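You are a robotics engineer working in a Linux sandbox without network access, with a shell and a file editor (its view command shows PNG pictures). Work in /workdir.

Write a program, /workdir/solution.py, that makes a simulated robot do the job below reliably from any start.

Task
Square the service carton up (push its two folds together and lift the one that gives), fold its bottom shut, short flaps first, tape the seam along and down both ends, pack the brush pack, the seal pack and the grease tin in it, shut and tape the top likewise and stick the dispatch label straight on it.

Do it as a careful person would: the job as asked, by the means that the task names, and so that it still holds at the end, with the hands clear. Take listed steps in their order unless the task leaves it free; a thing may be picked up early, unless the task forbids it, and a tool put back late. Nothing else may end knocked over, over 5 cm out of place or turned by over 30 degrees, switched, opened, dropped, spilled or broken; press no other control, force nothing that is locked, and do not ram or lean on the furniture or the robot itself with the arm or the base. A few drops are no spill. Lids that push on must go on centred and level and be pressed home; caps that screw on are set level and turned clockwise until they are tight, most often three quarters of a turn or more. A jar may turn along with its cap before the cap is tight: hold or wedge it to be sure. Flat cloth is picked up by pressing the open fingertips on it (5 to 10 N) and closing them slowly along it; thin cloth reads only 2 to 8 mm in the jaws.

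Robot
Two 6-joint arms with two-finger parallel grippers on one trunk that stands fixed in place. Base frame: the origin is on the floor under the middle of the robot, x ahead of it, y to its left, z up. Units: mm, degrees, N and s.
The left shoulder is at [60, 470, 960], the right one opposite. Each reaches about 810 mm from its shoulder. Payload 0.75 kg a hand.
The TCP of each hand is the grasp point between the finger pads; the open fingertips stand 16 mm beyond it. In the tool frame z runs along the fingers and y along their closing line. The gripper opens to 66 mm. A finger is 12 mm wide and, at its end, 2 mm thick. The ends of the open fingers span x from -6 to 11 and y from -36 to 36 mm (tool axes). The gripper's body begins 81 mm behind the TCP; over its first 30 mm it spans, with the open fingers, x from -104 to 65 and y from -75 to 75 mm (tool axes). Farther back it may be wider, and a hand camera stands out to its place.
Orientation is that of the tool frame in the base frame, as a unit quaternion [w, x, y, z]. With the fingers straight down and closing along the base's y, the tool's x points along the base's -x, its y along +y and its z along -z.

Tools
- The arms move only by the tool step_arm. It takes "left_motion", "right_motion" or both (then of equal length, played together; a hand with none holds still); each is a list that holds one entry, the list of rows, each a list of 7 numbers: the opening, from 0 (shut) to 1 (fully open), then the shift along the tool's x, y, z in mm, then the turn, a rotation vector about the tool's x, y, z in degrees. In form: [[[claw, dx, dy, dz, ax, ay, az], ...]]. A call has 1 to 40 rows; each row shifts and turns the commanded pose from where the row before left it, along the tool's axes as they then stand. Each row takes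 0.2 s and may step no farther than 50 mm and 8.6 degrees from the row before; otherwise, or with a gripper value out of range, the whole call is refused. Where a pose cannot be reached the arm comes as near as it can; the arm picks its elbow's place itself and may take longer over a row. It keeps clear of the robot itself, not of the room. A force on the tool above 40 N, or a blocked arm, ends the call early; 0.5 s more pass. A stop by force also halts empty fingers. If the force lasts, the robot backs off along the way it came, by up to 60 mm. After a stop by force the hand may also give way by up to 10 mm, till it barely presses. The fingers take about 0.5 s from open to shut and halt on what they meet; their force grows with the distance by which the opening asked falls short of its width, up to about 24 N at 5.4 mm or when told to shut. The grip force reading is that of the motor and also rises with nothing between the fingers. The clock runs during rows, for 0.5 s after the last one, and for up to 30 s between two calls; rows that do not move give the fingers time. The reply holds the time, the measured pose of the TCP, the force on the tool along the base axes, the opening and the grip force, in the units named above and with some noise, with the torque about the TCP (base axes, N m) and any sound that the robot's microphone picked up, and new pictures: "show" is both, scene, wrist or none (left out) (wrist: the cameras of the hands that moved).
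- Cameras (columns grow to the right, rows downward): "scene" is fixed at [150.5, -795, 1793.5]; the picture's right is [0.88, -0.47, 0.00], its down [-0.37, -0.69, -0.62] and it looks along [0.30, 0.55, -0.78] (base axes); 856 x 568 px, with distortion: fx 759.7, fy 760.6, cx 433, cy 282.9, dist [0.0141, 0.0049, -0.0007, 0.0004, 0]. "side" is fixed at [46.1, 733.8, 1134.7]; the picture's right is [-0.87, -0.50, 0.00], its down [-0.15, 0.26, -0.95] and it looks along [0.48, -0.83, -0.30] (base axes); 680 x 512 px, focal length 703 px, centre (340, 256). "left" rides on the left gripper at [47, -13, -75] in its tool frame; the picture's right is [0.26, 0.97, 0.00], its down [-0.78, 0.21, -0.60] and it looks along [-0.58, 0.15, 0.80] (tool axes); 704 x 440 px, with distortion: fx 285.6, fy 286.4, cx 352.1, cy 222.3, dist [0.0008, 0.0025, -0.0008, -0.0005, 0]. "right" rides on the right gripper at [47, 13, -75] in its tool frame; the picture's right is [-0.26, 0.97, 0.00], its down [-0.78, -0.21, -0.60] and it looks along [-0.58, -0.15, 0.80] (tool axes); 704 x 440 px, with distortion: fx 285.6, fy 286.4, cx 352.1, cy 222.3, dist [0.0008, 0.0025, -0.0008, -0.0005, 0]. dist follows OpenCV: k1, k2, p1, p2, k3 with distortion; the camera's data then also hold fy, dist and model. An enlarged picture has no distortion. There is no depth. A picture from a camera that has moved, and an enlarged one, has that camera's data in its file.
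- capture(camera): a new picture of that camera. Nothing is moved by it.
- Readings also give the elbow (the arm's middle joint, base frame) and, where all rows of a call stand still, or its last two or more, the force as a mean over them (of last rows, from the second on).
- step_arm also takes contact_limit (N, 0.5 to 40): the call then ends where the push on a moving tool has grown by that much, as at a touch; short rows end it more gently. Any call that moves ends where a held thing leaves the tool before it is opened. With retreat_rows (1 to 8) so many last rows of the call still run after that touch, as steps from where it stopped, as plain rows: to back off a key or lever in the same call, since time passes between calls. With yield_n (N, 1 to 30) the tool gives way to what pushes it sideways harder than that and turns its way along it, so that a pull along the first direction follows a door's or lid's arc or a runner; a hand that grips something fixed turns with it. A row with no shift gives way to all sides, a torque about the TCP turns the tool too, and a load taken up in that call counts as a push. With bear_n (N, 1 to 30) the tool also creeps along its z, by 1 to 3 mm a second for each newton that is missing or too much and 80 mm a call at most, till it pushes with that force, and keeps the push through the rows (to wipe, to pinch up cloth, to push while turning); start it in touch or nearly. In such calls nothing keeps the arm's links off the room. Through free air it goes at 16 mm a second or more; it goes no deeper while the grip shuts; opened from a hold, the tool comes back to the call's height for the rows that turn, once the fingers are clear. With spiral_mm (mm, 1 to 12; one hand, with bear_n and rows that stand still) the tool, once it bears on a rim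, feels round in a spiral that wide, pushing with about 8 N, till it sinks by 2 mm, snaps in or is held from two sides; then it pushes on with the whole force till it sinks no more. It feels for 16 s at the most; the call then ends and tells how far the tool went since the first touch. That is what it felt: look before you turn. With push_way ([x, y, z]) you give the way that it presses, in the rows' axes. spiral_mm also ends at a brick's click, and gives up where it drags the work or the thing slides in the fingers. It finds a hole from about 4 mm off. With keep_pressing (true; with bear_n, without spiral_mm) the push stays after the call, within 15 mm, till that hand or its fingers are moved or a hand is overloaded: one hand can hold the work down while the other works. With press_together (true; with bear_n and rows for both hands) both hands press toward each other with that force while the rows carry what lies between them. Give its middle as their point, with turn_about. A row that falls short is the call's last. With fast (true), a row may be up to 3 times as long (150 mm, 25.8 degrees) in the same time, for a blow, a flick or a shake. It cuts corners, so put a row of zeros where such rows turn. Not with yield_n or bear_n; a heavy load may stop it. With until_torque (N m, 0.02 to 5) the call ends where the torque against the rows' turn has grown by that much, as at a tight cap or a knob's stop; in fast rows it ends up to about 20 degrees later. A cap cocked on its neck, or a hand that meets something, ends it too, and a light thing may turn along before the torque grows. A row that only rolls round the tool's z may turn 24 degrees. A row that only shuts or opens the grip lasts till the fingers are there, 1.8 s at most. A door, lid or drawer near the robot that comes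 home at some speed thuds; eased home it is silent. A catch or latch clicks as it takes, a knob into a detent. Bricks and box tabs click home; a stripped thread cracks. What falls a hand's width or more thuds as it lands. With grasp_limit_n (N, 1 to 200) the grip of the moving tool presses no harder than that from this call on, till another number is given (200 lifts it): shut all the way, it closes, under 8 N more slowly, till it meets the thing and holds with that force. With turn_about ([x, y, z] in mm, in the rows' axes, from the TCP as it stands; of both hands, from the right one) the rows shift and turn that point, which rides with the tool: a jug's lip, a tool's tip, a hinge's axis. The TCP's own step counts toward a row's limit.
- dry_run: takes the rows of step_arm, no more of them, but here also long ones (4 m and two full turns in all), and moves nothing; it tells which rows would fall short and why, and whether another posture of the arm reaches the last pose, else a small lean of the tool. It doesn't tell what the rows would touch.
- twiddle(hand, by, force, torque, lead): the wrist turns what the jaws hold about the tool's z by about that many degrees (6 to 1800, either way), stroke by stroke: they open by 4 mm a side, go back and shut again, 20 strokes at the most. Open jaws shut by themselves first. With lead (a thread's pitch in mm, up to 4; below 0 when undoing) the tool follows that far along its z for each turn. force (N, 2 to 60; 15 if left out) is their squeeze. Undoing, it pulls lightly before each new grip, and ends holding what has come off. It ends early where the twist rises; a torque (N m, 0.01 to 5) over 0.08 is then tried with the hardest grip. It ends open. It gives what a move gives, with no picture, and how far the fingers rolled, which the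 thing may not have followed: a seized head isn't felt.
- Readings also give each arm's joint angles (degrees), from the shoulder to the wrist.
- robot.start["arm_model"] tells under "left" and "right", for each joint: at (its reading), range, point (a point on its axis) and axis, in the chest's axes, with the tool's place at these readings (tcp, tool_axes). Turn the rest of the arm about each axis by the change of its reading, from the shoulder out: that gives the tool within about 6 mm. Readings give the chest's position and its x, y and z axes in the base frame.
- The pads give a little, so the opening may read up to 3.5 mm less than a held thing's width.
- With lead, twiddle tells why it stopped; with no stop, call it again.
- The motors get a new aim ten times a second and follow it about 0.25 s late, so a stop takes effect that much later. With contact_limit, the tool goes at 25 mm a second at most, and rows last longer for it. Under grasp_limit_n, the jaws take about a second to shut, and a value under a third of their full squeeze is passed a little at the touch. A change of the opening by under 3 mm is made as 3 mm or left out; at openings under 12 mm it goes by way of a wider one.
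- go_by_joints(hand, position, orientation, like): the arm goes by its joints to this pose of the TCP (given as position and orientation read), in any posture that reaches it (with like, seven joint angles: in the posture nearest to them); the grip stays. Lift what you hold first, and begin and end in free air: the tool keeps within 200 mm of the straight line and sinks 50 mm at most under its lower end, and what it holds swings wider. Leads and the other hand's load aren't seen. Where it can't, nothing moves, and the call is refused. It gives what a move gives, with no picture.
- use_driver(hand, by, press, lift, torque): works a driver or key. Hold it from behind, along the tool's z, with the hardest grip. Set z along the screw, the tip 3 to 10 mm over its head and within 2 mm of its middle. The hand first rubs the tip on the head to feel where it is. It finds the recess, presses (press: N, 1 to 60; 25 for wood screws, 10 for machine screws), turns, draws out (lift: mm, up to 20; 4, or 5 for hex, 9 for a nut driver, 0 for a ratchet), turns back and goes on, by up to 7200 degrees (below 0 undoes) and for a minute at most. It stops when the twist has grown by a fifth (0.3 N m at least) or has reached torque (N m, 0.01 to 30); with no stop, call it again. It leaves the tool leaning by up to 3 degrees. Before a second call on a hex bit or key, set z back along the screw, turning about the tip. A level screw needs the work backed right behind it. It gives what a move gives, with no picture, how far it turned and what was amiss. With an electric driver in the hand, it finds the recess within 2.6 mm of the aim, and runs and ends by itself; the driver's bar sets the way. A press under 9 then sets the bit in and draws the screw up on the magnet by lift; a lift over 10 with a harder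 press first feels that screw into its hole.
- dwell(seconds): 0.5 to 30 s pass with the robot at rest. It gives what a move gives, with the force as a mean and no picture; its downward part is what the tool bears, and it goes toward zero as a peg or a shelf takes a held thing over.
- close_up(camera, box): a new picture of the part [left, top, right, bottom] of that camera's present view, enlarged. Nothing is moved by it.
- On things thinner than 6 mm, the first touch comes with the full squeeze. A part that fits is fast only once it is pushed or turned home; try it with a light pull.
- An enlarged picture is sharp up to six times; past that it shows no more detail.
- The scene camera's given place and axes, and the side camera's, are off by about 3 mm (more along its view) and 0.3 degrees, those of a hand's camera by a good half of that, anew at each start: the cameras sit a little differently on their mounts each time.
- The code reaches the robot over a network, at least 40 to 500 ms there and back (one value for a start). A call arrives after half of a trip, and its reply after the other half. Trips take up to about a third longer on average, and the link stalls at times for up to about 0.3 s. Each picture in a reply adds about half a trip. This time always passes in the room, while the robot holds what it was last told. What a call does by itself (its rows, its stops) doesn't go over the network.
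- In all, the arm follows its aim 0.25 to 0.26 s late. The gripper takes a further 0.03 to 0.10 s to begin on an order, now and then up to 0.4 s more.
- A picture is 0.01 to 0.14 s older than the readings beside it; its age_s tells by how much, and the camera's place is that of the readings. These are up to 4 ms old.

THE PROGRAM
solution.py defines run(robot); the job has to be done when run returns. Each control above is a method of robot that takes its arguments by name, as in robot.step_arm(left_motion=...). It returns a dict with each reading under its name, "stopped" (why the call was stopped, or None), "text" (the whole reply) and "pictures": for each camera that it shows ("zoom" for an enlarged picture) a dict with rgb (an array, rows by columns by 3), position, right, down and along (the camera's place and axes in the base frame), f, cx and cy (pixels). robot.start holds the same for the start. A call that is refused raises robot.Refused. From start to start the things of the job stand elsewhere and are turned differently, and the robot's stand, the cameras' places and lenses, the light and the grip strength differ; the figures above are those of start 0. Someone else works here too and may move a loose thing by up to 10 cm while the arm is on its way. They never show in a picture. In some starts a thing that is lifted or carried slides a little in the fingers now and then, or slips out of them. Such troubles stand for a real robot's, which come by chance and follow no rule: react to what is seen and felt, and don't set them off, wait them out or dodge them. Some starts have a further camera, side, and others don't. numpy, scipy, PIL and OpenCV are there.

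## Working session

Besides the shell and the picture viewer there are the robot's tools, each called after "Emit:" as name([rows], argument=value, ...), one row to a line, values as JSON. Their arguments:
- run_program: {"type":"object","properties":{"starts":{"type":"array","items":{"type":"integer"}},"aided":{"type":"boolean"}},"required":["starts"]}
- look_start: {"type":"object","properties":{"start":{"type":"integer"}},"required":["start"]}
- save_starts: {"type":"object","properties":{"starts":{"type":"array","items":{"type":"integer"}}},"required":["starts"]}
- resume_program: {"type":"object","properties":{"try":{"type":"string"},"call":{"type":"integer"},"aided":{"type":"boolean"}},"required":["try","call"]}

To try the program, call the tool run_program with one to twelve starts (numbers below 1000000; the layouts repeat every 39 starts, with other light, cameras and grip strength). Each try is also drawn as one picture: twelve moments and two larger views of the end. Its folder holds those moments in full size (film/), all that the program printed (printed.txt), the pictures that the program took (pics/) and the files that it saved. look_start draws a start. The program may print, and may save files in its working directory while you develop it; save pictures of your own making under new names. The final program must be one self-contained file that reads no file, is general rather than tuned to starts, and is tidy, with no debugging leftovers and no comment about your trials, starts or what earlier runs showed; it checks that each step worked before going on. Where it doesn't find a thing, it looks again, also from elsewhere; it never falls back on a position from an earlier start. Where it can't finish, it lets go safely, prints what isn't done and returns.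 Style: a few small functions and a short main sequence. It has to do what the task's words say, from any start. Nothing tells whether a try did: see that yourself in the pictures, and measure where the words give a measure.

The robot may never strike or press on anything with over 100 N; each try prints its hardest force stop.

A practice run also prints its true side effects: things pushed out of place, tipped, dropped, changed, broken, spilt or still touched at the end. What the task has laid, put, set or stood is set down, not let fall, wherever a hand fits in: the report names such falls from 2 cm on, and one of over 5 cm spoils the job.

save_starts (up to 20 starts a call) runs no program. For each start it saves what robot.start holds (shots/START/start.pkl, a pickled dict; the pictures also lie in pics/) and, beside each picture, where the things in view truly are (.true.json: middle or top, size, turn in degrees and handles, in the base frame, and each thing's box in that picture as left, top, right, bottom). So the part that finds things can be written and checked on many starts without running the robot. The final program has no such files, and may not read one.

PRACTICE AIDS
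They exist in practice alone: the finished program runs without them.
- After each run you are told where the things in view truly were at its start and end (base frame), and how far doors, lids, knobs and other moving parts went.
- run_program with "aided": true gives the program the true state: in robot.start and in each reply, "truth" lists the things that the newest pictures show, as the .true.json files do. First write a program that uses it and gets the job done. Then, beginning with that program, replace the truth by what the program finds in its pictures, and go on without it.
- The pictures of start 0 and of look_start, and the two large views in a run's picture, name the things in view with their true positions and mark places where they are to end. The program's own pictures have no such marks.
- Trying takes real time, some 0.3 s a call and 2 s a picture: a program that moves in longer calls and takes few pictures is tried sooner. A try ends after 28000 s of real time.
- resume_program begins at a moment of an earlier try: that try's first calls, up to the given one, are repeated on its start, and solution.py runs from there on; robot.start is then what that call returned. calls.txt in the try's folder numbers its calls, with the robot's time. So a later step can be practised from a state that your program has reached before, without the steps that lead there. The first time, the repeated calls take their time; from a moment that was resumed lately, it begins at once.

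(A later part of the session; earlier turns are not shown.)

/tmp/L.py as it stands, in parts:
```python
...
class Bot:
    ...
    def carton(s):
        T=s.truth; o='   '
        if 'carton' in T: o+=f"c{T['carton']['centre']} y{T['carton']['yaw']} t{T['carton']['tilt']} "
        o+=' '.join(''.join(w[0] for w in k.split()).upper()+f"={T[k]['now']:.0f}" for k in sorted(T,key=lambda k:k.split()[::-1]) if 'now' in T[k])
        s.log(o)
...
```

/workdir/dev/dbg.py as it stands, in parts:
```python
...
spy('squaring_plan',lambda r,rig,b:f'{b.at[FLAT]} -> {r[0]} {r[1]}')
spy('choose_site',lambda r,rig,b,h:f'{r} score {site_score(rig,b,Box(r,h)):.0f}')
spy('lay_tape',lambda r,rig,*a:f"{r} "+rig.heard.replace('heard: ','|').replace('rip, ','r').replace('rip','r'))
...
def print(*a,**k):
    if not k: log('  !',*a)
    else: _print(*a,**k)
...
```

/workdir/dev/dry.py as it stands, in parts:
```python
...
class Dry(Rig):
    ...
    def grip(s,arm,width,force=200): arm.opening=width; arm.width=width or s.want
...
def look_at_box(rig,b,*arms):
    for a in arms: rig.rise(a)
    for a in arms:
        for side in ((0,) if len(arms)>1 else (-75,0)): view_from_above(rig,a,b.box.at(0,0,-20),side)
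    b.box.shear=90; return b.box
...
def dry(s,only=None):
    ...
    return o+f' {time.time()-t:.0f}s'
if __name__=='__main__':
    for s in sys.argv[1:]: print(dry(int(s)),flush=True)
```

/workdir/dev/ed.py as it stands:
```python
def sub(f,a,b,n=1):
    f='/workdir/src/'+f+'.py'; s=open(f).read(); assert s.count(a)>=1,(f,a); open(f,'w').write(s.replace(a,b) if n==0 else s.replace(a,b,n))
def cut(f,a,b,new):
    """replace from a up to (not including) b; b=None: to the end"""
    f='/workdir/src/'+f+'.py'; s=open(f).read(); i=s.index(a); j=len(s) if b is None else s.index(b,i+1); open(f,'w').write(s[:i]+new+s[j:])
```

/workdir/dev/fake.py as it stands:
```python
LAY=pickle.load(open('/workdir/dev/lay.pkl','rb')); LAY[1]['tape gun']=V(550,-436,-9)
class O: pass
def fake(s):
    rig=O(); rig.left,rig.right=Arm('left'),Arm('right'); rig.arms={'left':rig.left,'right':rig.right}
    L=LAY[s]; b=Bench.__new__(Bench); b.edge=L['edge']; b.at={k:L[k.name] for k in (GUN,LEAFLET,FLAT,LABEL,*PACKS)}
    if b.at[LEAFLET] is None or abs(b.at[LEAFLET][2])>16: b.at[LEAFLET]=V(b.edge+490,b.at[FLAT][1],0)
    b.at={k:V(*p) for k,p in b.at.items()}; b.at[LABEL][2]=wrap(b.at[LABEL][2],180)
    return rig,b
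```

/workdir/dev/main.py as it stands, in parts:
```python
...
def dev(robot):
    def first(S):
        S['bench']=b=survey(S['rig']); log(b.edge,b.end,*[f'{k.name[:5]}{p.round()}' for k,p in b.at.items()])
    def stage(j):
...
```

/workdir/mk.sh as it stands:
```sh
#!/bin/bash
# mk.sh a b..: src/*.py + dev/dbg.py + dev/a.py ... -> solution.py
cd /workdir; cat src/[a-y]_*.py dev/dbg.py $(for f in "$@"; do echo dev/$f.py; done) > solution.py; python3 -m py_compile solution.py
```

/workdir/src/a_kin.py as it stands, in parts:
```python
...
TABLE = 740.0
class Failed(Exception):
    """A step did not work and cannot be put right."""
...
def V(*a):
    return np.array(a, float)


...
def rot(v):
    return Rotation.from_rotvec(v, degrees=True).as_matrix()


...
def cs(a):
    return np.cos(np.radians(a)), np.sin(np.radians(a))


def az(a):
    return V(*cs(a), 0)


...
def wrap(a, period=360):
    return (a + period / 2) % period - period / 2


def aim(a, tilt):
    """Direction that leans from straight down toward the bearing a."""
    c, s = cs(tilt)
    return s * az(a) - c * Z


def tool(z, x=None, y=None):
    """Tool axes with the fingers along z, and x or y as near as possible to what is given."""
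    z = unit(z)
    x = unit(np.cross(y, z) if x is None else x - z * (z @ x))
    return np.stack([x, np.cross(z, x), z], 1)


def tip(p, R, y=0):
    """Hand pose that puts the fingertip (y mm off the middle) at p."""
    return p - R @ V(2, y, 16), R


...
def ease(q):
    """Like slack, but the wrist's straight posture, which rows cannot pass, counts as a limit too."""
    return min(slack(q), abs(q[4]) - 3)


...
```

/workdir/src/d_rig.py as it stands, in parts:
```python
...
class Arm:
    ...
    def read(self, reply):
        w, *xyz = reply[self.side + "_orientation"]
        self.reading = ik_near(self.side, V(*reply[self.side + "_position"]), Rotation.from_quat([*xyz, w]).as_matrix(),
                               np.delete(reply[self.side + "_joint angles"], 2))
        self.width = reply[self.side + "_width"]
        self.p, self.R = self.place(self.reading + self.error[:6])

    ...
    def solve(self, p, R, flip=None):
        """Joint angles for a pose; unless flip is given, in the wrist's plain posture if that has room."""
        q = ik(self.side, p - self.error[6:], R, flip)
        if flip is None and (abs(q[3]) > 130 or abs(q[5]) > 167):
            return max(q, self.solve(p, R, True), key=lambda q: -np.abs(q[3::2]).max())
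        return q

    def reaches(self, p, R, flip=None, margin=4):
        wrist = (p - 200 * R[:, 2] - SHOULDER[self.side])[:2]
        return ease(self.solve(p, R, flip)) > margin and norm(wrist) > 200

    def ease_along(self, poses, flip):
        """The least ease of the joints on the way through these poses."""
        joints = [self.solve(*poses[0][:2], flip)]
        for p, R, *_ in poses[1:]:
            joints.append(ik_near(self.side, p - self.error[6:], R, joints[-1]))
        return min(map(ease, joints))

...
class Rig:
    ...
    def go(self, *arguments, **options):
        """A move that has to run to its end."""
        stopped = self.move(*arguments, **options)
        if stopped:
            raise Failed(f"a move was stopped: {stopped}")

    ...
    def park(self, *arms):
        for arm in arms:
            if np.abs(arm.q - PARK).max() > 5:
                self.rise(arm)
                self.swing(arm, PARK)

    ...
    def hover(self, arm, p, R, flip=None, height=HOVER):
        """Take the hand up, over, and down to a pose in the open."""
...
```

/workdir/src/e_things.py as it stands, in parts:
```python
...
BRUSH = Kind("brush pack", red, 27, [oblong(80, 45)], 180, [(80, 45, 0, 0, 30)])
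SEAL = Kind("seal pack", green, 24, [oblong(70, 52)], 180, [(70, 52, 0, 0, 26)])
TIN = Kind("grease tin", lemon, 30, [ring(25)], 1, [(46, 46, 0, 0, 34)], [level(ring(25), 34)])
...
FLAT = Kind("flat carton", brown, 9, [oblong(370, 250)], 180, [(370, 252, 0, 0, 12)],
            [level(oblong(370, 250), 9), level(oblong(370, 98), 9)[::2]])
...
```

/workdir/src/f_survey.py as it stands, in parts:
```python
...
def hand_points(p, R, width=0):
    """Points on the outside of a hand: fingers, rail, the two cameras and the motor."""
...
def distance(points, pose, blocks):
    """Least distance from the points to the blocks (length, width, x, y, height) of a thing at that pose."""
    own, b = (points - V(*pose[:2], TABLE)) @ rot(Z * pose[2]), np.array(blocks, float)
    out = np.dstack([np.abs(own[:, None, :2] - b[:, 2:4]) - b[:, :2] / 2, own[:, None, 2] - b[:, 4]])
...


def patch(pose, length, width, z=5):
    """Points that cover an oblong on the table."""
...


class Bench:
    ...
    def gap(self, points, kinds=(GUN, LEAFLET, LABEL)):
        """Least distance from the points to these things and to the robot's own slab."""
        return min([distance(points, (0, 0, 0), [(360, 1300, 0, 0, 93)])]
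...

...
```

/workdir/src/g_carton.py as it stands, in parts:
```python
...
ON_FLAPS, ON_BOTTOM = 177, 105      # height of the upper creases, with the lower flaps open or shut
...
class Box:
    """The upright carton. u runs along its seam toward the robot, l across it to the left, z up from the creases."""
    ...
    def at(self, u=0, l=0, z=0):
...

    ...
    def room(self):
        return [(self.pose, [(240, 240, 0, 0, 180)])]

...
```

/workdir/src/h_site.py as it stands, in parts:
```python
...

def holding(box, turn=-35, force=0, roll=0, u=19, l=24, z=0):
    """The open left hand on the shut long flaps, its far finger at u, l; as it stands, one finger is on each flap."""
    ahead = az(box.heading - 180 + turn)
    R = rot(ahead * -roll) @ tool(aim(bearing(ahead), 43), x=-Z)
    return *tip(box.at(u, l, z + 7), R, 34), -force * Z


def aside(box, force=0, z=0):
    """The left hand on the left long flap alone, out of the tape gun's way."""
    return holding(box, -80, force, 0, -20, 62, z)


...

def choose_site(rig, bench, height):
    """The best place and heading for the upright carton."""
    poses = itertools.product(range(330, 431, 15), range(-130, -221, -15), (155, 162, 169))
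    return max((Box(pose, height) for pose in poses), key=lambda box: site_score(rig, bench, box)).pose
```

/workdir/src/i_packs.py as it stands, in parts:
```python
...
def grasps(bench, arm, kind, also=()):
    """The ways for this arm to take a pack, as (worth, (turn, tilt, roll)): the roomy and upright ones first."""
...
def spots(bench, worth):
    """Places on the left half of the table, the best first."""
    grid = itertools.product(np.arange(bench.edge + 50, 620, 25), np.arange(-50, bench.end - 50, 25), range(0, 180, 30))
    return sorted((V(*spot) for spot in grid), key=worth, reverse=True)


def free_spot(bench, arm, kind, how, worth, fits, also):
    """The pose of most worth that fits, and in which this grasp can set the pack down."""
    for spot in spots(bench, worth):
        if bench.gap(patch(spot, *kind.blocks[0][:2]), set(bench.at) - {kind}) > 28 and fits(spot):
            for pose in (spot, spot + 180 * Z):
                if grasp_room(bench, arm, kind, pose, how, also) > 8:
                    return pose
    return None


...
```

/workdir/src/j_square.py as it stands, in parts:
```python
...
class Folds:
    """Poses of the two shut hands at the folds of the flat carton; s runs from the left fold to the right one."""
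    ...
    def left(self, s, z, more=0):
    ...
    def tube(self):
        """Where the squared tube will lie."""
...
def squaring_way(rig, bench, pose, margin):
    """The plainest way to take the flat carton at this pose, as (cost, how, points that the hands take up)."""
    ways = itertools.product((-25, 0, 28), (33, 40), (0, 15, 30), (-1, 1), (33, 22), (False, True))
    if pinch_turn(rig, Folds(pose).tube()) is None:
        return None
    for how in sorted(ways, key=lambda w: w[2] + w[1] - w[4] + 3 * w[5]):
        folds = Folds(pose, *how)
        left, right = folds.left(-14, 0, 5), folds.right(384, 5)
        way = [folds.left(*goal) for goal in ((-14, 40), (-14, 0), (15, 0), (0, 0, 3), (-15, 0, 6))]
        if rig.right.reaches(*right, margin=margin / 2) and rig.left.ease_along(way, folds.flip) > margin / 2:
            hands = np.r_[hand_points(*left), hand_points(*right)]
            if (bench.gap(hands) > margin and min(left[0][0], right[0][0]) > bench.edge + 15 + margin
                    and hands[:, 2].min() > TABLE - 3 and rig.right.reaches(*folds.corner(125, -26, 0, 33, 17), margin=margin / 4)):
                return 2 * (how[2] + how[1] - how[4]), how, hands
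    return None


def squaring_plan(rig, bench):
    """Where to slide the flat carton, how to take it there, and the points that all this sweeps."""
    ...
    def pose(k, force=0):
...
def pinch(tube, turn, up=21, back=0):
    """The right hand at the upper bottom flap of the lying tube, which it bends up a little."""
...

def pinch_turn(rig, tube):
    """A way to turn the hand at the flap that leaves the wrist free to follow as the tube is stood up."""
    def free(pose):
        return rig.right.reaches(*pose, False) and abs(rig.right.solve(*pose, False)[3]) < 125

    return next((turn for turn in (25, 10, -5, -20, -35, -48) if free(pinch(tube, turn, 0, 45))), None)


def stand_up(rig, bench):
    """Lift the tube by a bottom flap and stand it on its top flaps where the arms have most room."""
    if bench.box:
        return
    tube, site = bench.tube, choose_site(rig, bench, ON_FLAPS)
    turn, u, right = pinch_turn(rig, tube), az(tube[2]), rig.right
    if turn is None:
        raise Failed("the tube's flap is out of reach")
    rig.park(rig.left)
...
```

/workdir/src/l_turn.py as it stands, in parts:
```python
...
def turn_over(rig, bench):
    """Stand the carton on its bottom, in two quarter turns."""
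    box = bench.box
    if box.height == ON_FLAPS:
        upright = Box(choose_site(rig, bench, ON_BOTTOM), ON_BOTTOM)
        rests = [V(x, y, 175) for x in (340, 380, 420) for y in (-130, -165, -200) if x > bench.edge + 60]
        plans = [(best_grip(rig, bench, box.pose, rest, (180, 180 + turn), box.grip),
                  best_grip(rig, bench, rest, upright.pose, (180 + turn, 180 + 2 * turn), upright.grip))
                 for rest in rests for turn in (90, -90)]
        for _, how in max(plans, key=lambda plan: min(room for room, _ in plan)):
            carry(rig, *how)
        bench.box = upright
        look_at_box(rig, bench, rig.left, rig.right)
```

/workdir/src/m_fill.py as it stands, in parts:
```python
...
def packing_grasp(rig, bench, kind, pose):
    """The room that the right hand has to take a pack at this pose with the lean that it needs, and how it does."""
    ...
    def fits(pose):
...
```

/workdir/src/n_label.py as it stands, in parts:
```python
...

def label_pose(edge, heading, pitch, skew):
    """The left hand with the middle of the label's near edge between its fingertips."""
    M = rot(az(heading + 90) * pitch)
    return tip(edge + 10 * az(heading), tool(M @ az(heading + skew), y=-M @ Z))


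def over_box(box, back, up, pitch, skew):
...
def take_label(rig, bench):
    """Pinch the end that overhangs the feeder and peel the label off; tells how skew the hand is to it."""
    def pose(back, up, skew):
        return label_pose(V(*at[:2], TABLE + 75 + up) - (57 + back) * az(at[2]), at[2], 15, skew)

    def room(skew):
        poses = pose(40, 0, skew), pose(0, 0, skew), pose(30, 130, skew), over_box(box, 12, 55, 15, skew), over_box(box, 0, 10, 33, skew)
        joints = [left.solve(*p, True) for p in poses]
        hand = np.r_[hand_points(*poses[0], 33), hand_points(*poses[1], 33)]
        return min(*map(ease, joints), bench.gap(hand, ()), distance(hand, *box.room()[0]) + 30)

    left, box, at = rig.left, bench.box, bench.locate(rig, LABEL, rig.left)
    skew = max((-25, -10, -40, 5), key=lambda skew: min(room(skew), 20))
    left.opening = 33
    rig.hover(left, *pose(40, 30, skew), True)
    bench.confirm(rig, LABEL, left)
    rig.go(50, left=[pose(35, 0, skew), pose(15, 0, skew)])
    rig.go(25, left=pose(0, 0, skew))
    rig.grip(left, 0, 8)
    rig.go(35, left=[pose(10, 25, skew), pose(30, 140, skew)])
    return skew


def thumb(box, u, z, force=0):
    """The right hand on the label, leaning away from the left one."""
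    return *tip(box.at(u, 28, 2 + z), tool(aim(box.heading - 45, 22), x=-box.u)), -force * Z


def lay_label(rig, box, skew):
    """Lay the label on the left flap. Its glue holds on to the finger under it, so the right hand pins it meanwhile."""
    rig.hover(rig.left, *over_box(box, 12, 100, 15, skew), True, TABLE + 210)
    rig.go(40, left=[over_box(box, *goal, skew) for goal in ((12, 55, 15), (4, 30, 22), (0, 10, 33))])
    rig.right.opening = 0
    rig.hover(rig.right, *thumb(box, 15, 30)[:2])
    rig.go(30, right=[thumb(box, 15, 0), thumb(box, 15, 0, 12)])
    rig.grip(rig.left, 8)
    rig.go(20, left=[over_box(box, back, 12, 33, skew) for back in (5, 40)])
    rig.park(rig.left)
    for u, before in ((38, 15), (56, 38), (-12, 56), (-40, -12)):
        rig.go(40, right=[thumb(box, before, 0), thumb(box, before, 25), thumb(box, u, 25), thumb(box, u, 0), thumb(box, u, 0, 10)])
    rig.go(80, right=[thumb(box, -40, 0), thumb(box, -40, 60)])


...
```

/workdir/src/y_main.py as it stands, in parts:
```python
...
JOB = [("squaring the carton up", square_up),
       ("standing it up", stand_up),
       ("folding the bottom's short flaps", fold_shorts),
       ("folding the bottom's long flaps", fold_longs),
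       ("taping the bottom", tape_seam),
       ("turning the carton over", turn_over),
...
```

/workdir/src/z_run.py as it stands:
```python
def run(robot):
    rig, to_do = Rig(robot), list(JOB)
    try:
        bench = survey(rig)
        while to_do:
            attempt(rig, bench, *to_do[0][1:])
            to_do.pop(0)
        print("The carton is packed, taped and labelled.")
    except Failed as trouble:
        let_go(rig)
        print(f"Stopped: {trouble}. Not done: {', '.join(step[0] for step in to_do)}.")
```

```bash
cd /workdir; python3 - <<'E'
exec(open('/workdir/dev/ed.py').read())
cut('h_site','def choose_site','    return max((Box','''def choose_site(rig, bench, height, leftmost=-130):
    """The best place and heading for the upright carton."""
    poses = itertools.product(range(330, 431, 15), range(leftmost, -221, -15), (155, 162, 169))
''')
sub('l_turn','choose_site(rig, bench, ON_BOTTOM), ON_BOTTOM)','choose_site(rig, bench, ON_BOTTOM, -160), ON_BOTTOM)     # leaves room to hand packs on')
sub('g_carton','(240, 240, 0, 0, 180)','(232, 216, 0, 0, 180)')
sub('i_packs','np.arange(bench.edge + 50, 620, 25), np.arange(-50, bench.end - 50, 25)','np.arange(bench.edge + 42, 620, 20), np.arange(-50, bench.end - 50, 20)')
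E
sed -i "s/lambda r,rig,b,h:f'{r} score/lambda r,rig,b,h,*a:f'{r} score/" dev/dbg.py
cat > d.sh <<'E'
#!/bin/bash
# d.sh starts..: offline dry pipeline on two cores; prints only lines with remarks
cd /workdir; echo "$@" | tr ' ' '\n' | xargs -P2 -n3 python3 dev/dry.py 2>&1 | sort -n | sed -E 's/ (stand|flip)\((1[0-9]|2[0-9])\)//g; s/ [0-9]+s$//' | cut -c1-230 | awk 'NF>1{print} NF==1{o=o" "$1} END{print "ok"o}'
E
chmod +x d.sh; time ./d.sh $(seq 0 38)
```

```text
6: flip(gap-2lcarry -1)
7: flip(9) brush FAIL there is no way to hand the brush pack on ['pack', 'attempt', 'hand_on']
9: stand FAIL the right arm cannot reach [ 429. -120. 1057.] ['stand_up']
10: flip(9)
13: stand FAIL the right arm cannot reach [ 475. -166. 1070.] ['stand_up']
16: stand(step25rstand_up 20)
19: flip(gap1lcarry 3) seal(j5=2rput_in) tape2(slack-4lalongJ3)
21: label(gap-4llay_label)
23: flip(6)
24: label(gap-1llay_label)
26: stand(step23rstand_up 20)
27: stand FAIL the right arm cannot reach [ 476. -141. 1070.] ['stand_up']
28: square(gap2ltake) stand FAIL the right arm cannot reach [ 479. -124. 1070.] ['stand_up']
31: label(gap0ltake_label)
33: flip(4) tape2(slack0lalongJ3)
36: stand FAIL the right arm cannot reach [ 430. -109. 1057.] ['stand_up']
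37: flip(8)
ok 0: 1: 2: 3: 4: 5: 8: 11: 12: 14: 15: 17: 18: 20: 22: 25: 29: 30: 32: 34: 35: 38:
real	5m26.031s
user	10m2.120s
sys	0m0.804s
```

```bash
cd /workdir; cat > /tmp/a.py <<'E'
import sys; sys.argv=sys.argv[:1]
exec(open('/workdir/dev/dry.py').read().replace("if __name__=='__main__'","if 0"))
for s in (9,13,27,16,1):
    _,b=fake(s); b.end=440; b.box=None; rig=Dry(); rig.want=4
    g,how,_=squaring_plan(rig,b); b.tube=Folds(g,*how).tube(); del b.at[FLAT]
    try: stand_up(rig,b)
    except Failed as e: print(e)
    R=[r[1] for r in rig.rec if r[4]=='stand_up' and r[0]=='right']
    print(s,b.tube.round(),choose_site(rig,b,ON_FLAPS),pinch_turn(rig,b.tube),*[q[2:].round().astype(int) for q in R[-40::5]+R[-1:]])
E
python3 /tmp/a.py
```

```text
the right arm cannot reach [ 429. -120. 1057.]
9 [ 440. -235.  -62.   82.] [ 360. -145.  169.] -48 [135 -72  84  12] [139 -75  82  19] [144 -79  78  37] [143 -83  75  51] [137 -86  74  43] [126 -74  72   8] [101 -58  81 -30] [ 69 -50  99 -56] [ 30 -49 119 -78]
the right arm cannot reach [ 475. -166. 1070.]
13 [ 412. -256.  -75.   82.] [ 420. -145.  162.] -35 [134 -61  89  15] [136 -67  90  16] [143 -68  83  33] [146 -71  76  51] [142 -78  73  51] [135 -71  72  24] [115 -56  75 -13] [ 80 -42  90 -44] [ 37 -38 113 -65]
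the right arm cannot reach [ 476. -141. 1070.]
27 [ 424. -201.  -61.   82.] [ 420. -145.  162.] -35 [136 -69  75   9] [138 -75  74  10] [146 -81  71  29] [149 -89  69  51] [143 -95  66  52] [135 -82  61  21] [113 -59  64 -20] [ 79 -42  83 -53] [ 40 -38 105 -74]
16 [ 410. -155.  -90.   82.] [ 420. -145.  162.] 25 [ 84  13  61 -63] [ 54  22  86 -61] [ 72  16  72 -42] [ 84   7  64 -16] [91 -7 62 16] [ 93 -18  69  48] [ 93 -24  74  72] [102 -26  64  77] [ 94 -24  73  72]
1 [ 435.  -66. -100.   82.] [ 375. -130.  169.] 25 [107 -57  37  11] [ 90 -13  49 -31] [ 77  10  66 -46] [ 80  15  69 -39] [93  1 61 -3] [ 97 -15  65  39] [ 98 -24  73  70] [107 -26  62  75] [ 99 -24  71  71]
```

```bash
cd /workdir; python3 - <<'E'
exec(open('/workdir/dev/ed.py').read())
cut('j_square','def stand_up',None,'''def standing_up(tube, turn, site):
    """Poses of the hand that lift the tube, tip it upright, turn it above everything, and set it down at the site."""
    def hand(k, place, yaw=0):
        M = rot(Z * yaw) @ rot(u * -90 * k)
        return place + M @ (p + k * (straight - p) - middle), M @ rot(u * 25 * k) @ R

    u, (c, s), (p, R), straight = az(tube[2]), cs(tube[3]), pinch(tube, turn), pinch(tube, turn, 0, 5)[0]
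    middle, goal, yaw = V(*tube[:2], TABLE + 75 * s) + 73.5 * c * u, V(*site[:2], TABLE + 126), wrap(site[2] - tube[2])
    via, way = V(365, min(tube[1], site[1]) - 20, goal[2]), []
    for k in np.linspace(0, 1, 10):
        c, s = cs(90 * k)
        way.append(hand(k, V(*(middle + (via - middle) * k * k)[:2], TABLE + 126 * s + 75 * c + 85 * k)))
    way += [hand(1, via + (goal - via) * k * k + 85 * Z, yaw * k) for k in np.linspace(0, 1, 9)[1:]]
    return way + [hand(1, goal + 15 * Z, yaw), hand(1, goal, yaw)]


def stand_up(rig, bench):
    """Lift the tube by a bottom flap and stand it on its top flaps where the arms have most room."""
    if bench.box:
        return
    tube, site, right = bench.tube, choose_site(rig, bench, ON_FLAPS), rig.right
    ways = {turn: [pinch(tube, turn, 0, 45), pinch(tube, turn, 0, 5), *standing_up(tube, turn, site)] for turn in range(25, -51, -5)}
    way = max(ways.values(), key=lambda way: min(right.ease_along(way, False), 18))
    rig.park(rig.left)
    right.opening = 40
    rig.hover(right, *way[0], False)
    rig.go(60, right=way[1:3])
    rig.grip(right, 0)
    if not 1 < right.width < 8:
        raise Failed("the tube's flap is not in the hand")
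    rig.go(100, 30, right=way[3:-1])
    bench.box = Box(site, ON_FLAPS, tube[3] - 3)
    rig.go(30, right=way[-1])
    rig.grip(right, 26)
    rig.go(right=(right.p + 60 * Z, right.R))
    look_at_box(rig, bench, rig.left, right)


''')
cut('j_square','def pinch_turn','def standing_up','')
sub('j_square','''    if pinch_turn(rig, Folds(pose).tube()) is None:
        return None
''','''    if not any(rig.right.reaches(*pinch(Folds(pose).tube(), turn, 0, 45), False, 25) for turn in (25, 0, -25, -45)):
        return None
''')
E
cat > /tmp/a.py <<'E'
import sys; sys.argv=sys.argv[:1]
exec(open('/workdir/dev/dry.py').read().replace("if __name__=='__main__'","if 0"))
o=''
for s in range(39):
    rig,b=fake(s); b.end=440; b.box=None
    g,how,_=squaring_plan(rig,b); tube=Folds(g,*how).tube(); site=choose_site(rig,b,ON_FLAPS)
    E={t:rig.right.ease_along([pinch(tube,t,0,45),*standing_up(tube,t,site)],False) for t in range(25,-51,-5)}; t=max(E,key=lambda t:min(E[t],18))
    o+=f' {s}:{t}/{E[t]:.0f}'
print(o)
print(dry(7,'spread')); b=B; rig=Dry(); print(b.edge,b.box.pose,*[f'{k.name[:5]}{p.round()}' for k,p in b.at.items()],grasps(b,rig.left,BRUSH,b.box.room())[:3])
E
python3 /tmp/a.py
```

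```text
 0:25/27 1:25/35 2:10/20 3:15/19 4:20/23 5:15/23 6:15/20 7:15/23 8:20/23 9:-15/13 10:20/18 11:25/24 12:25/30 13:-15/17 14:20/20 15:25/34 16:20/25 17:25/28 18:20/24 19:10/18 20:25/38 21:25/26 22:25/27 23:25/23 24:25/37 25:25/26 26:25/18 27:-10/14 28:-5/20 29:10/18 30:25/34 31:20/19 32:25/23 33:20/21 34:25/24 35:25/27 36:0/20 37:20/19 38:25/29
7: stand(20) flip(9) 25s
296.0 [ 390. -190.  169.] tape [ 536. -536.   17.] leafl[ 742. -174.   -8.] dispa[452.  76.   9.] seal [416. 264. 115.] brush[378. 350.  30.] greas[592. 222. 180.] [(12.0, (180, 0, 0)), (12.0, (0, 0, 0)), (11.0, (180, 15, 0))]
```

```bash
cd /workdir; python3 - <<'E'
exec(open('/workdir/dev/ed.py').read())
sub('i_packs','set(bench.at) - {kind}) > 28 and fits(spot)','set(bench.at) - {kind}) > 16 and fits(spot)')
E
cat > /tmp/a.py <<'E'
import sys; sys.argv=sys.argv[:1]
exec(open('/workdir/dev/dry.py').read().replace("if __name__=='__main__'","if 0"))
print(dry(7,'spread')); b=B; rig=Dry()
b.at={k:p for k,p in b.at.items() if k not in(SEAL,TIN)}
for by in (-190,-220):
  b.box=Box((390,by,169),ON_BOTTOM)
  for x in np.arange(b.edge+32,380,10):
    print(x,*[f'{max((packing_grasp(rig,b,BRUSH,V(x,y,a))[0],a) for a in range(0,180,15))[0]:4.0f}{"*" if b.gap(patch(V(x,y,60),80,45))<16 else " "}' for y in range(-10,150,20)])
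E
python3 /tmp/a.py
```

```text
7: stand(20) flip(9) 25s
328.0   -5     9    10    11    12    11    11     7 
338.0   -4     9    10    11    11*   11*   11     7 
348.0  -10     3*   10*   11*   11*   11*    6   -99 
358.0   -9     1*   10*   11*   11*    7*  -12*  -99 
368.0   -8*   -1*    5*    6*    1*  -10*  -16*  -99*
378.0   -7*   -7*    2*    1*   -9*  -20*  -21*  -99*
328.0    9    10    12    12    12    11    11     7 
338.0    9    10    12    11    11*   11*   11     7 
348.0   10    10*   11*   11*   11*   11*    6   -99 
358.0   10    10*   11*   11*   11*    7*  -12*  -99 
368.0    2*   10*   11*    6*    1*  -10*  -16*  -99*
378.0    3*    8*   11*    1*   -9*  -20*  -21*  -99*
```

```bash
cd /workdir; python3 - <<'E'
exec(open('/workdir/dev/ed.py').read())
sub('h_site','def holding(box, turn=-35, force=0, roll=0, u=19, l=24, z=0):','def holding(box, turn=-35, force=0, tilt=43, u=19, l=24, z=0):')
cut('h_site','    ahead = az(box.heading - 180','    return *tip(box.at(u','''    R = tool(aim(box.heading - 180 + turn, tilt), x=-Z)
''')
sub('h_site','holding(box, -80, force, 0, -20, 62, z)','holding(box, -80, force, 51, -20, 62, z)')
cut('n_label','        poses = pose(40','    left, box, at','''        poses = [pose(40, 0, skew), pose(0, 0, skew), pose(30, 130, skew)] + [over_box(box, *goal, skew) for goal in LAYING]
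        hands = [hand_points(*p, 33) for p in poses]
        return min(*(ease(left.solve(*p, True)) for p in poses), bench.gap(np.concatenate(hands), ()),
                   distance(np.concatenate(hands[:2]), *box.room()[0]) + 30)

''')
sub('n_label','def label_pose','''LAYING = (12, 55, 15), (4, 30, 22), (0, 10, 33)       # back, up and pitch of the hand as it lays the label on


def label_pose''')
sub('n_label','for goal in ((12, 55, 15), (4, 30, 22), (0, 10, 33))','for goal in LAYING')
sub('n_label','max((-25, -10, -40, 5), key','max((-25, -10, -40, 5, -50), key')
E
cat > /tmp/a.py <<'E'
import sys; sys.argv=sys.argv[:1]
exec(open('/workdir/dev/dry.py').read().replace("if __name__=='__main__'","if 0"))
for x in (330,345,360,390):
    box=Box((x,-160,162),ON_BOTTOM); _,b=fake(21); rig=Dry()
    print(x,*[[(round(b.gap(hand_points(*over_box(box,*g,sk),33),())),round(ease(rig.left.solve(*over_box(box,*g,sk),True)))) for g in LAYING+((40,12,33),)] for sk in (-10,-25,-40)])
E
python3 /tmp/a.py; ./d.sh 6 7 9 13 19 21 24 27 28 31 33 36
```

```text
330 [(18, 28), (6, 27), (7, 27), (4, 30)] [(19, 33), (9, 32), (9, 24), (1, 28)] [(23, 35), (13, 31), (16, 20), (5, 24)]
345 [(22, 27), (16, 26), (16, 27), (4, 30)] [(25, 33), (16, 31), (21, 23), (8, 26)] [(28, 35), (24, 30), (26, 19), (5, 23)]
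360 [(26, 27), (18, 26), (24, 26), (9, 29)] [(29, 32), (24, 31), (28, 21), (8, 25)] [(39, 34), (37, 29), (39, 18), (11, 22)]
390 [(41, 26), (40, 25), (43, 25), (23, 29)] [(51, 31), (50, 29), (53, 18), (25, 22)] [(66, 33), (66, 27), (67, 16), (32, 20)]
6: flip(gap-2lcarry -1) label(gap1llay_label)
7: flip(9)
19: flip(gap1lcarry 3) seal(j5=2rput_in) tape2(slack-4lalongJ3)
21: tape2(step27lalong) label(gap1llay_label)
24: tape2(step25lalong) label(gap1llay_label)
28: square(gap2ltake)
31: label(gap0ltake_label)
33: flip(gap1lcarry 4) tape2(slack0lalongJ3)
36: seal(j5=3rput_in) tape2(step23lalong) label(gap1llay_label)
ok 9: 13: 27:
```

```bash
cd /workdir; sed -i 's/holding(box, -80, force, 51,/holding(box, -80, force, 45,/' src/h_site.py
echo "dict()" > cfg.txt; ./mk.sh main
```

```text
(no output)
```

Emit:
run_program(starts=[0,3,5,6,7,9,11,13,17,19,21,33], aided=true)

```text
start 0: the program ran to its end; ended at 1091 s after 371 calls; force stops 2, the hardest at 41 N; side effects: none; picture: runs/092_start0/film.png
truly, at the start (base frame, mm): service carton middle [490.0, -75.0, 742.0], turned -90.0 degrees; brush pack middle [547.0, 288.0, 755.0], turned 131.0 degrees; service carton inside top [445.0, -75.0, 818.0], turned -90.0 degrees; seal pack middle [437.0, 189.0, 753.0], turned -103.0 degrees; grease tin middle [390.0, 94.0, 757.0], turned -34.0 degrees; dispatch label middle [540.0, 150.0, 815.0], turned -90.0 degrees; label feeder middle [566.0, 150.0, 777.0], turned -90.0 degrees; service carton left bottom flap middle [405.0, -40.0, 748.0], turned to 0.0 degrees (shut 90.0, open 0.0); service carton front bottom flap middle [401.0, -75.0, 742.0], turned to 0.0 degrees (shut 90.0, open 0.0); service carton left wall middle [490.0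, -40.0, 748.0], turned to 2.0 degrees (shut 90.0, open 0.0); service carton back bottom flap middle [401.0, -225.0, 751.0], turned to 0.0 degrees (shut 90.0, open 0.0); service carton right bottom flap middle [405.0, -260.0, 744.0], turned to -0.0 degrees (shut 90.0, open 0.0); service carton left top flap middle [575.0, -40.0, 748.0], turned to 0.0 degrees (shut 90.0, open 0.0); service carton back wall middle [490.0, -225.0, 751.0], turned to 178.0 degrees (shut 90.0, open 0.0); service carton front top flap middle [579.0, -75.0, 742.0], turned to 0.0 degrees (shut 90.0, open 0.0); service carton right wall middle [490.0, -260.0, 744.0], turned to 2.0 degrees (shut 90.0, open 0.0)
truly, at the end (base frame, mm): service carton middle [440.0, -38.0, 866.0], turned 167.0 degrees; brush pack middle [547.0, 288.0, 755.0], turned 131.0 degrees; service carton inside top [422.0, -113.0, 911.0], turned 167.0 degrees; seal pack middle [386.0, 347.0, 753.0], turned 179.0 degrees; grease tin middle [387.0, 265.0, 757.0], turned -36.0 degrees; dispatch label middle [540.0, 150.0, 815.0], turned -90.0 degrees; service carton front bottom flap middle [431.0, -75.0, 917.0], turned to 90.3 degrees (shut 90.0, open 0.0); service carton right bottom flap middle [349.0, -96.0, 913.0], turned to 90.0 degrees (shut 90.0, open 0.0); service carton back bottom flap middle [410.0, -150.0, 917.0], turned to 90.3 degrees (shut 90.0, open 0.0); service carton left bottom flap middle [492.0, -129.0, 913.0], turned to 90.0 degrees (shut 90.0, open 0.0); service carton back wall middle [402.0, -187.0, 866.0], turned to 91.1 degrees (shut 90.0, open 0.0); service carton right wall middle [312.0, -87.0, 866.0], turned to 88.9 degrees (shut 90.0, open 0.0); service carton left wall middle [529.0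, -138.0, 866.0], turned to 88.9 degrees (shut 90.0, open 0.0); service carton back top flap middle [401.0, -187.0, 778.0], turned to -0.4 degrees (shut 90.0, open 0.0); service carton right top flap middle [312.0, -87.0, 782.0], turned to 0.0 degrees (shut 90.0, open 0.0); service carton front top flap middle [439.0, -39.0, 778.0], turned to 1.5 degrees (shut 90.0, open 0.0)
truly, parts that move: service carton left bottom flap turns from 90 (shut) to 0 (open) degrees: 0 at the start, -0.1 to 133.1 on the way, 90 at the end; service carton front bottom flap turns from 90 (shut) to 0 (open) degrees: 0 at the start, 0 to 90.6 on the way, 90.3 at the end; service carton left wall turns from 90 (shut) to 0 (open) degrees: 2 at the start, 2 to 135 on the way, 88.9 at the end; service carton back bottom flap turns from 90 (shut) to 0 (open) degrees: 0 at the start, -17 to 90.6 on the way, 90.3 at the end; service carton right bottom flap turns from 90 (shut) to 0 (open) degrees: -0 at the start, -0 to 135.3 on the way, 90 at the end; service carton left top flap turns from 90 (shut) to 0 (open) degrees: 0 at the start, 0 to 7.3 on the way, 1 at the end; service carton back wall turns from 90 (shut) to 0 (open) degrees: 178 at the start, 45 to 178 on the way, 91.1 at the end; service carton front top flap turns from 90 (shut) to 0 (open) degrees: 0 at the start, -0.2 to 5.7 on the way, 1.5 at the end
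EXC Failed('the right arm cannot reach [ 475. -143. 1043.]')

start 3: the program ran to its end; ended at 1378 s after 481 calls; force stops 0; side effects: none; picture: runs/092_start3/film.png
truly, at the start (base frame, mm): service carton middle [480.0, -162.0, 742.0], turned -79.0 degrees; brush pack middle [378.0, 35.0, 755.0], turned -43.0 degrees; service carton inside top [437.0, -171.0, 818.0], turned -79.0 degrees; seal pack middle [435.0, 185.0, 753.0], turned 82.0 degrees; grease tin middle [547.0, 266.0, 757.0], turned 74.0 degrees; dispatch label middle [544.0, 84.0, 815.0], turned -70.0 degrees; service carton left bottom flap middle [390.0, -144.0, 748.0], turned to 0.0 degrees (shut 90.0, open 0.0); service carton front bottom flap middle [393.0, -179.0, 742.0], turned to 0.0 degrees (shut 90.0, open 0.0); service carton left wall middle [474.0, -128.0, 748.0], turned to 2.0 degrees (shut 90.0, open 0.0); service carton back bottom flap middle [422.0, -326.0, 751.0], turned to 0.0 degrees (shut 90.0, open 0.0); label feeder middle [569.0, 93.0, 777.0], turned -70.0 degrees; service carton left top flap middle [557.0, -111.0, 748.0], turned to 0.0 degrees (shut 90.0, open 0.0); service carton right bottom flap middle [433.0, -360.0, 744.0], turned to -0.0 degrees (shut 90.0, open 0.0); service carton back wall middle [509.0, -309.0, 751.0], turned to 178.0 degrees (shut 90.0, open 0.0); service carton front top flap middle [568.0, -145.0, 742.0], turned to 0.0 degrees (shut 90.0, open 0.0); service carton right wall middle [516.0, -344.0, 744.0], turned to 2.0 degrees (shut 90.0, open 0.0)
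truly, at the end (base frame, mm): service carton middle [444.0, -62.0, 866.0], turned 158.0 degrees; brush pack middle [386.0, 271.0, 755.0], turned 1.0 degrees; service carton inside top [415.0, -132.0, 911.0], turned 158.0 degrees; seal pack middle [435.0, 185.0, 753.0], turned 82.0 degrees; grease tin middle [547.0, 266.0, 757.0], turned 74.0 degrees; dispatch label middle [544.0, 87.0, 815.0], turned -72.0 degrees; service carton back bottom flap middle [401.0, -169.0, 917.0], turned to 90.2 degrees (shut 90.0, open 0.0); service carton right bottom flap middle [347.0, -104.0, 913.0], turned to 90.0 degrees (shut 90.0, open 0.0); service carton front bottom flap middle [430.0, -97.0, 917.0], turned to 90.3 degrees (shut 90.0, open 0.0); service carton left bottom flap middle [483.0, -161.0, 913.0], turned to 90.0 degrees (shut 90.0, open 0.0); service carton back wall middle [386.0, -204.0, 866.0], turned to 89.9 degrees (shut 90.0, open 0.0); service carton right wall middle [312.0, -90.0, 866.0], turned to 90.1 degrees (shut 90.0, open 0.0); service carton left wall middle [519.0, -176.0, 866.0], turned to 90.1 degrees (shut 90.0, open 0.0); service carton back top flap middle [387.0, -203.0, 778.0], turned to 1.6 degrees (shut 90.0, open 0.0); service carton right top flap middle [312.0, -90.0, 782.0], turned to -0.0 degrees (shut 90.0, open 0.0); service carton left top flap middle [518.0, -175.0, 782.0], turned to 0.9 degrees (shut 90.0, open 0.0)
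truly, parts that move: service carton left bottom flap turns from 90 (shut) to 0 (open) degrees: 0 at the start, 0 to 131.3 on the way, 90 at the end; service carton front bottom flap turns from 90 (shut) to 0 (open) degrees: 0 at the start, 0 to 90.4 on the way, 90.3 at the end; service carton left wall turns from 90 (shut) to 0 (open) degrees: 2 at the start, 2 to 135 on the way, 90.1 at the end; service carton back bottom flap turns from 90 (shut) to 0 (open) degrees: 0 at the start, -16.4 to 90.4 on the way, 90.2 at the end; service carton left top flap turns from 90 (shut) to 0 (open) degrees: 0 at the start, 0 to 1 on the way, 0.9 at the end; service carton right bottom flap turns from 90 (shut) to 0 (open) degrees: -0 at the start, -0 to 133.6 on the way, 90 at the end; service carton back wall turns from 90 (shut) to 0 (open) degrees: 178 at the start, 45 to 178 on the way, 89.9 at the end; service carton front top flap turns from 90 (shut) to 0 (open) degrees: 0 at the start, -0.9 to 5.4 on the way, -0.9 at the end
EXC Failed('the tape does not take all along the seam')

start 5: the program ran to its end; ended at 1436 s after 463 calls; force stops 0; side effects: sk carton back bottom is still touched; sk carton front bottom is still touched; picture: runs/092_start5/film.png
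truly, at the start (base frame, mm): service carton middle [455.0, -137.0, 742.0], turned -63.0 degrees; brush pack middle [425.0, 149.0, 755.0], turned -113.0 degrees; service carton inside top [415.0, -157.0, 818.0], turned -63.0 degrees; seal pack middle [520.0, 226.0, 753.0], turned 100.0 degrees; grease tin middle [500.0, 329.0, 757.0], turned 67.0 degrees; dispatch label middle [521.0, 95.0, 815.0], turned -81.0 degrees; service carton left bottom flap middle [363.0, -144.0, 748.0], turned to 0.0 degrees (shut 90.0, open 0.0); service carton front bottom flap middle [375.0, -177.0, 742.0], turned to 0.0 degrees (shut 90.0, open 0.0); service carton left wall middle [439.0, -106.0, 748.0], turned to 2.0 degrees (shut 90.0, open 0.0); service carton left top flap middle [515.0, -68.0, 748.0], turned to 0.0 degrees (shut 90.0, open 0.0); service carton front top flap middle [534.0, -97.0, 742.0], turned to 0.0 degrees (shut 90.0, open 0.0); label feeder middle [546.0, 99.0, 777.0], turned -81.0 degrees; service carton back bottom flap middle [443.0, -311.0, 751.0], turned to 0.0 degrees (shut 90.0, open 0.0); service carton back wall middle [522.0, -271.0, 751.0], turned to 178.0 degrees (shut 90.0, open 0.0); service carton right bottom flap middle [462.0, -341.0, 744.0], turned to -0.0 degrees (shut 90.0, open 0.0); service carton right wall middle [538.0, -303.0, 744.0], turned to 2.0 degrees (shut 90.0, open 0.0)
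truly, at the end (base frame, mm): service carton middle [441.0, -46.0, 866.0], turned 161.0 degrees; brush pack middle [383.0, 274.0, 755.0], turned -180.0 degrees; service carton inside top [416.0, -119.0, 911.0], turned 161.0 degrees; seal pack middle [520.0, 226.0, 753.0], turned 100.0 degrees; grease tin middle [500.0, 329.0, 757.0], turned 67.0 degrees; dispatch label middle [521.0, 96.0, 815.0], turned -81.0 degrees; service carton left bottom flap middle [484.0, -140.0, 913.0], turned to 90.0 degrees (shut 90.0, open 0.0); service carton right bottom flap middle [343.0, -96.0, 913.0], turned to 90.0 degrees (shut 90.0, open 0.0); service carton back bottom flap middle [399.0, -154.0, 917.0], turned to 90.2 degrees (shut 90.0, open 0.0); service carton front bottom flap middle [428.0, -82.0, 917.0], turned to 90.3 degrees (shut 90.0, open 0.0); service carton left wall middle [519.0, -154.0, 866.0], turned to 87.8 degrees (shut 90.0, open 0.0); service carton right wall middle [307.0, -83.0, 866.0], turned to 87.8 degrees (shut 90.0, open 0.0); service carton back wall middle [386.0, -190.0, 866.0], turned to 92.2 degrees (shut 90.0, open 0.0); service carton left top flap middle [519.0, -154.0, 782.0], turned to 1.1 degrees (shut 90.0, open 0.0); service carton right top flap middle [307.0, -82.0, 781.0], turned to -0.0 degrees (shut 90.0, open 0.0); service carton back top flap middle [386.0, -191.0, 778.0], turned to -0.9 degrees (shut 90.0, open 0.0)
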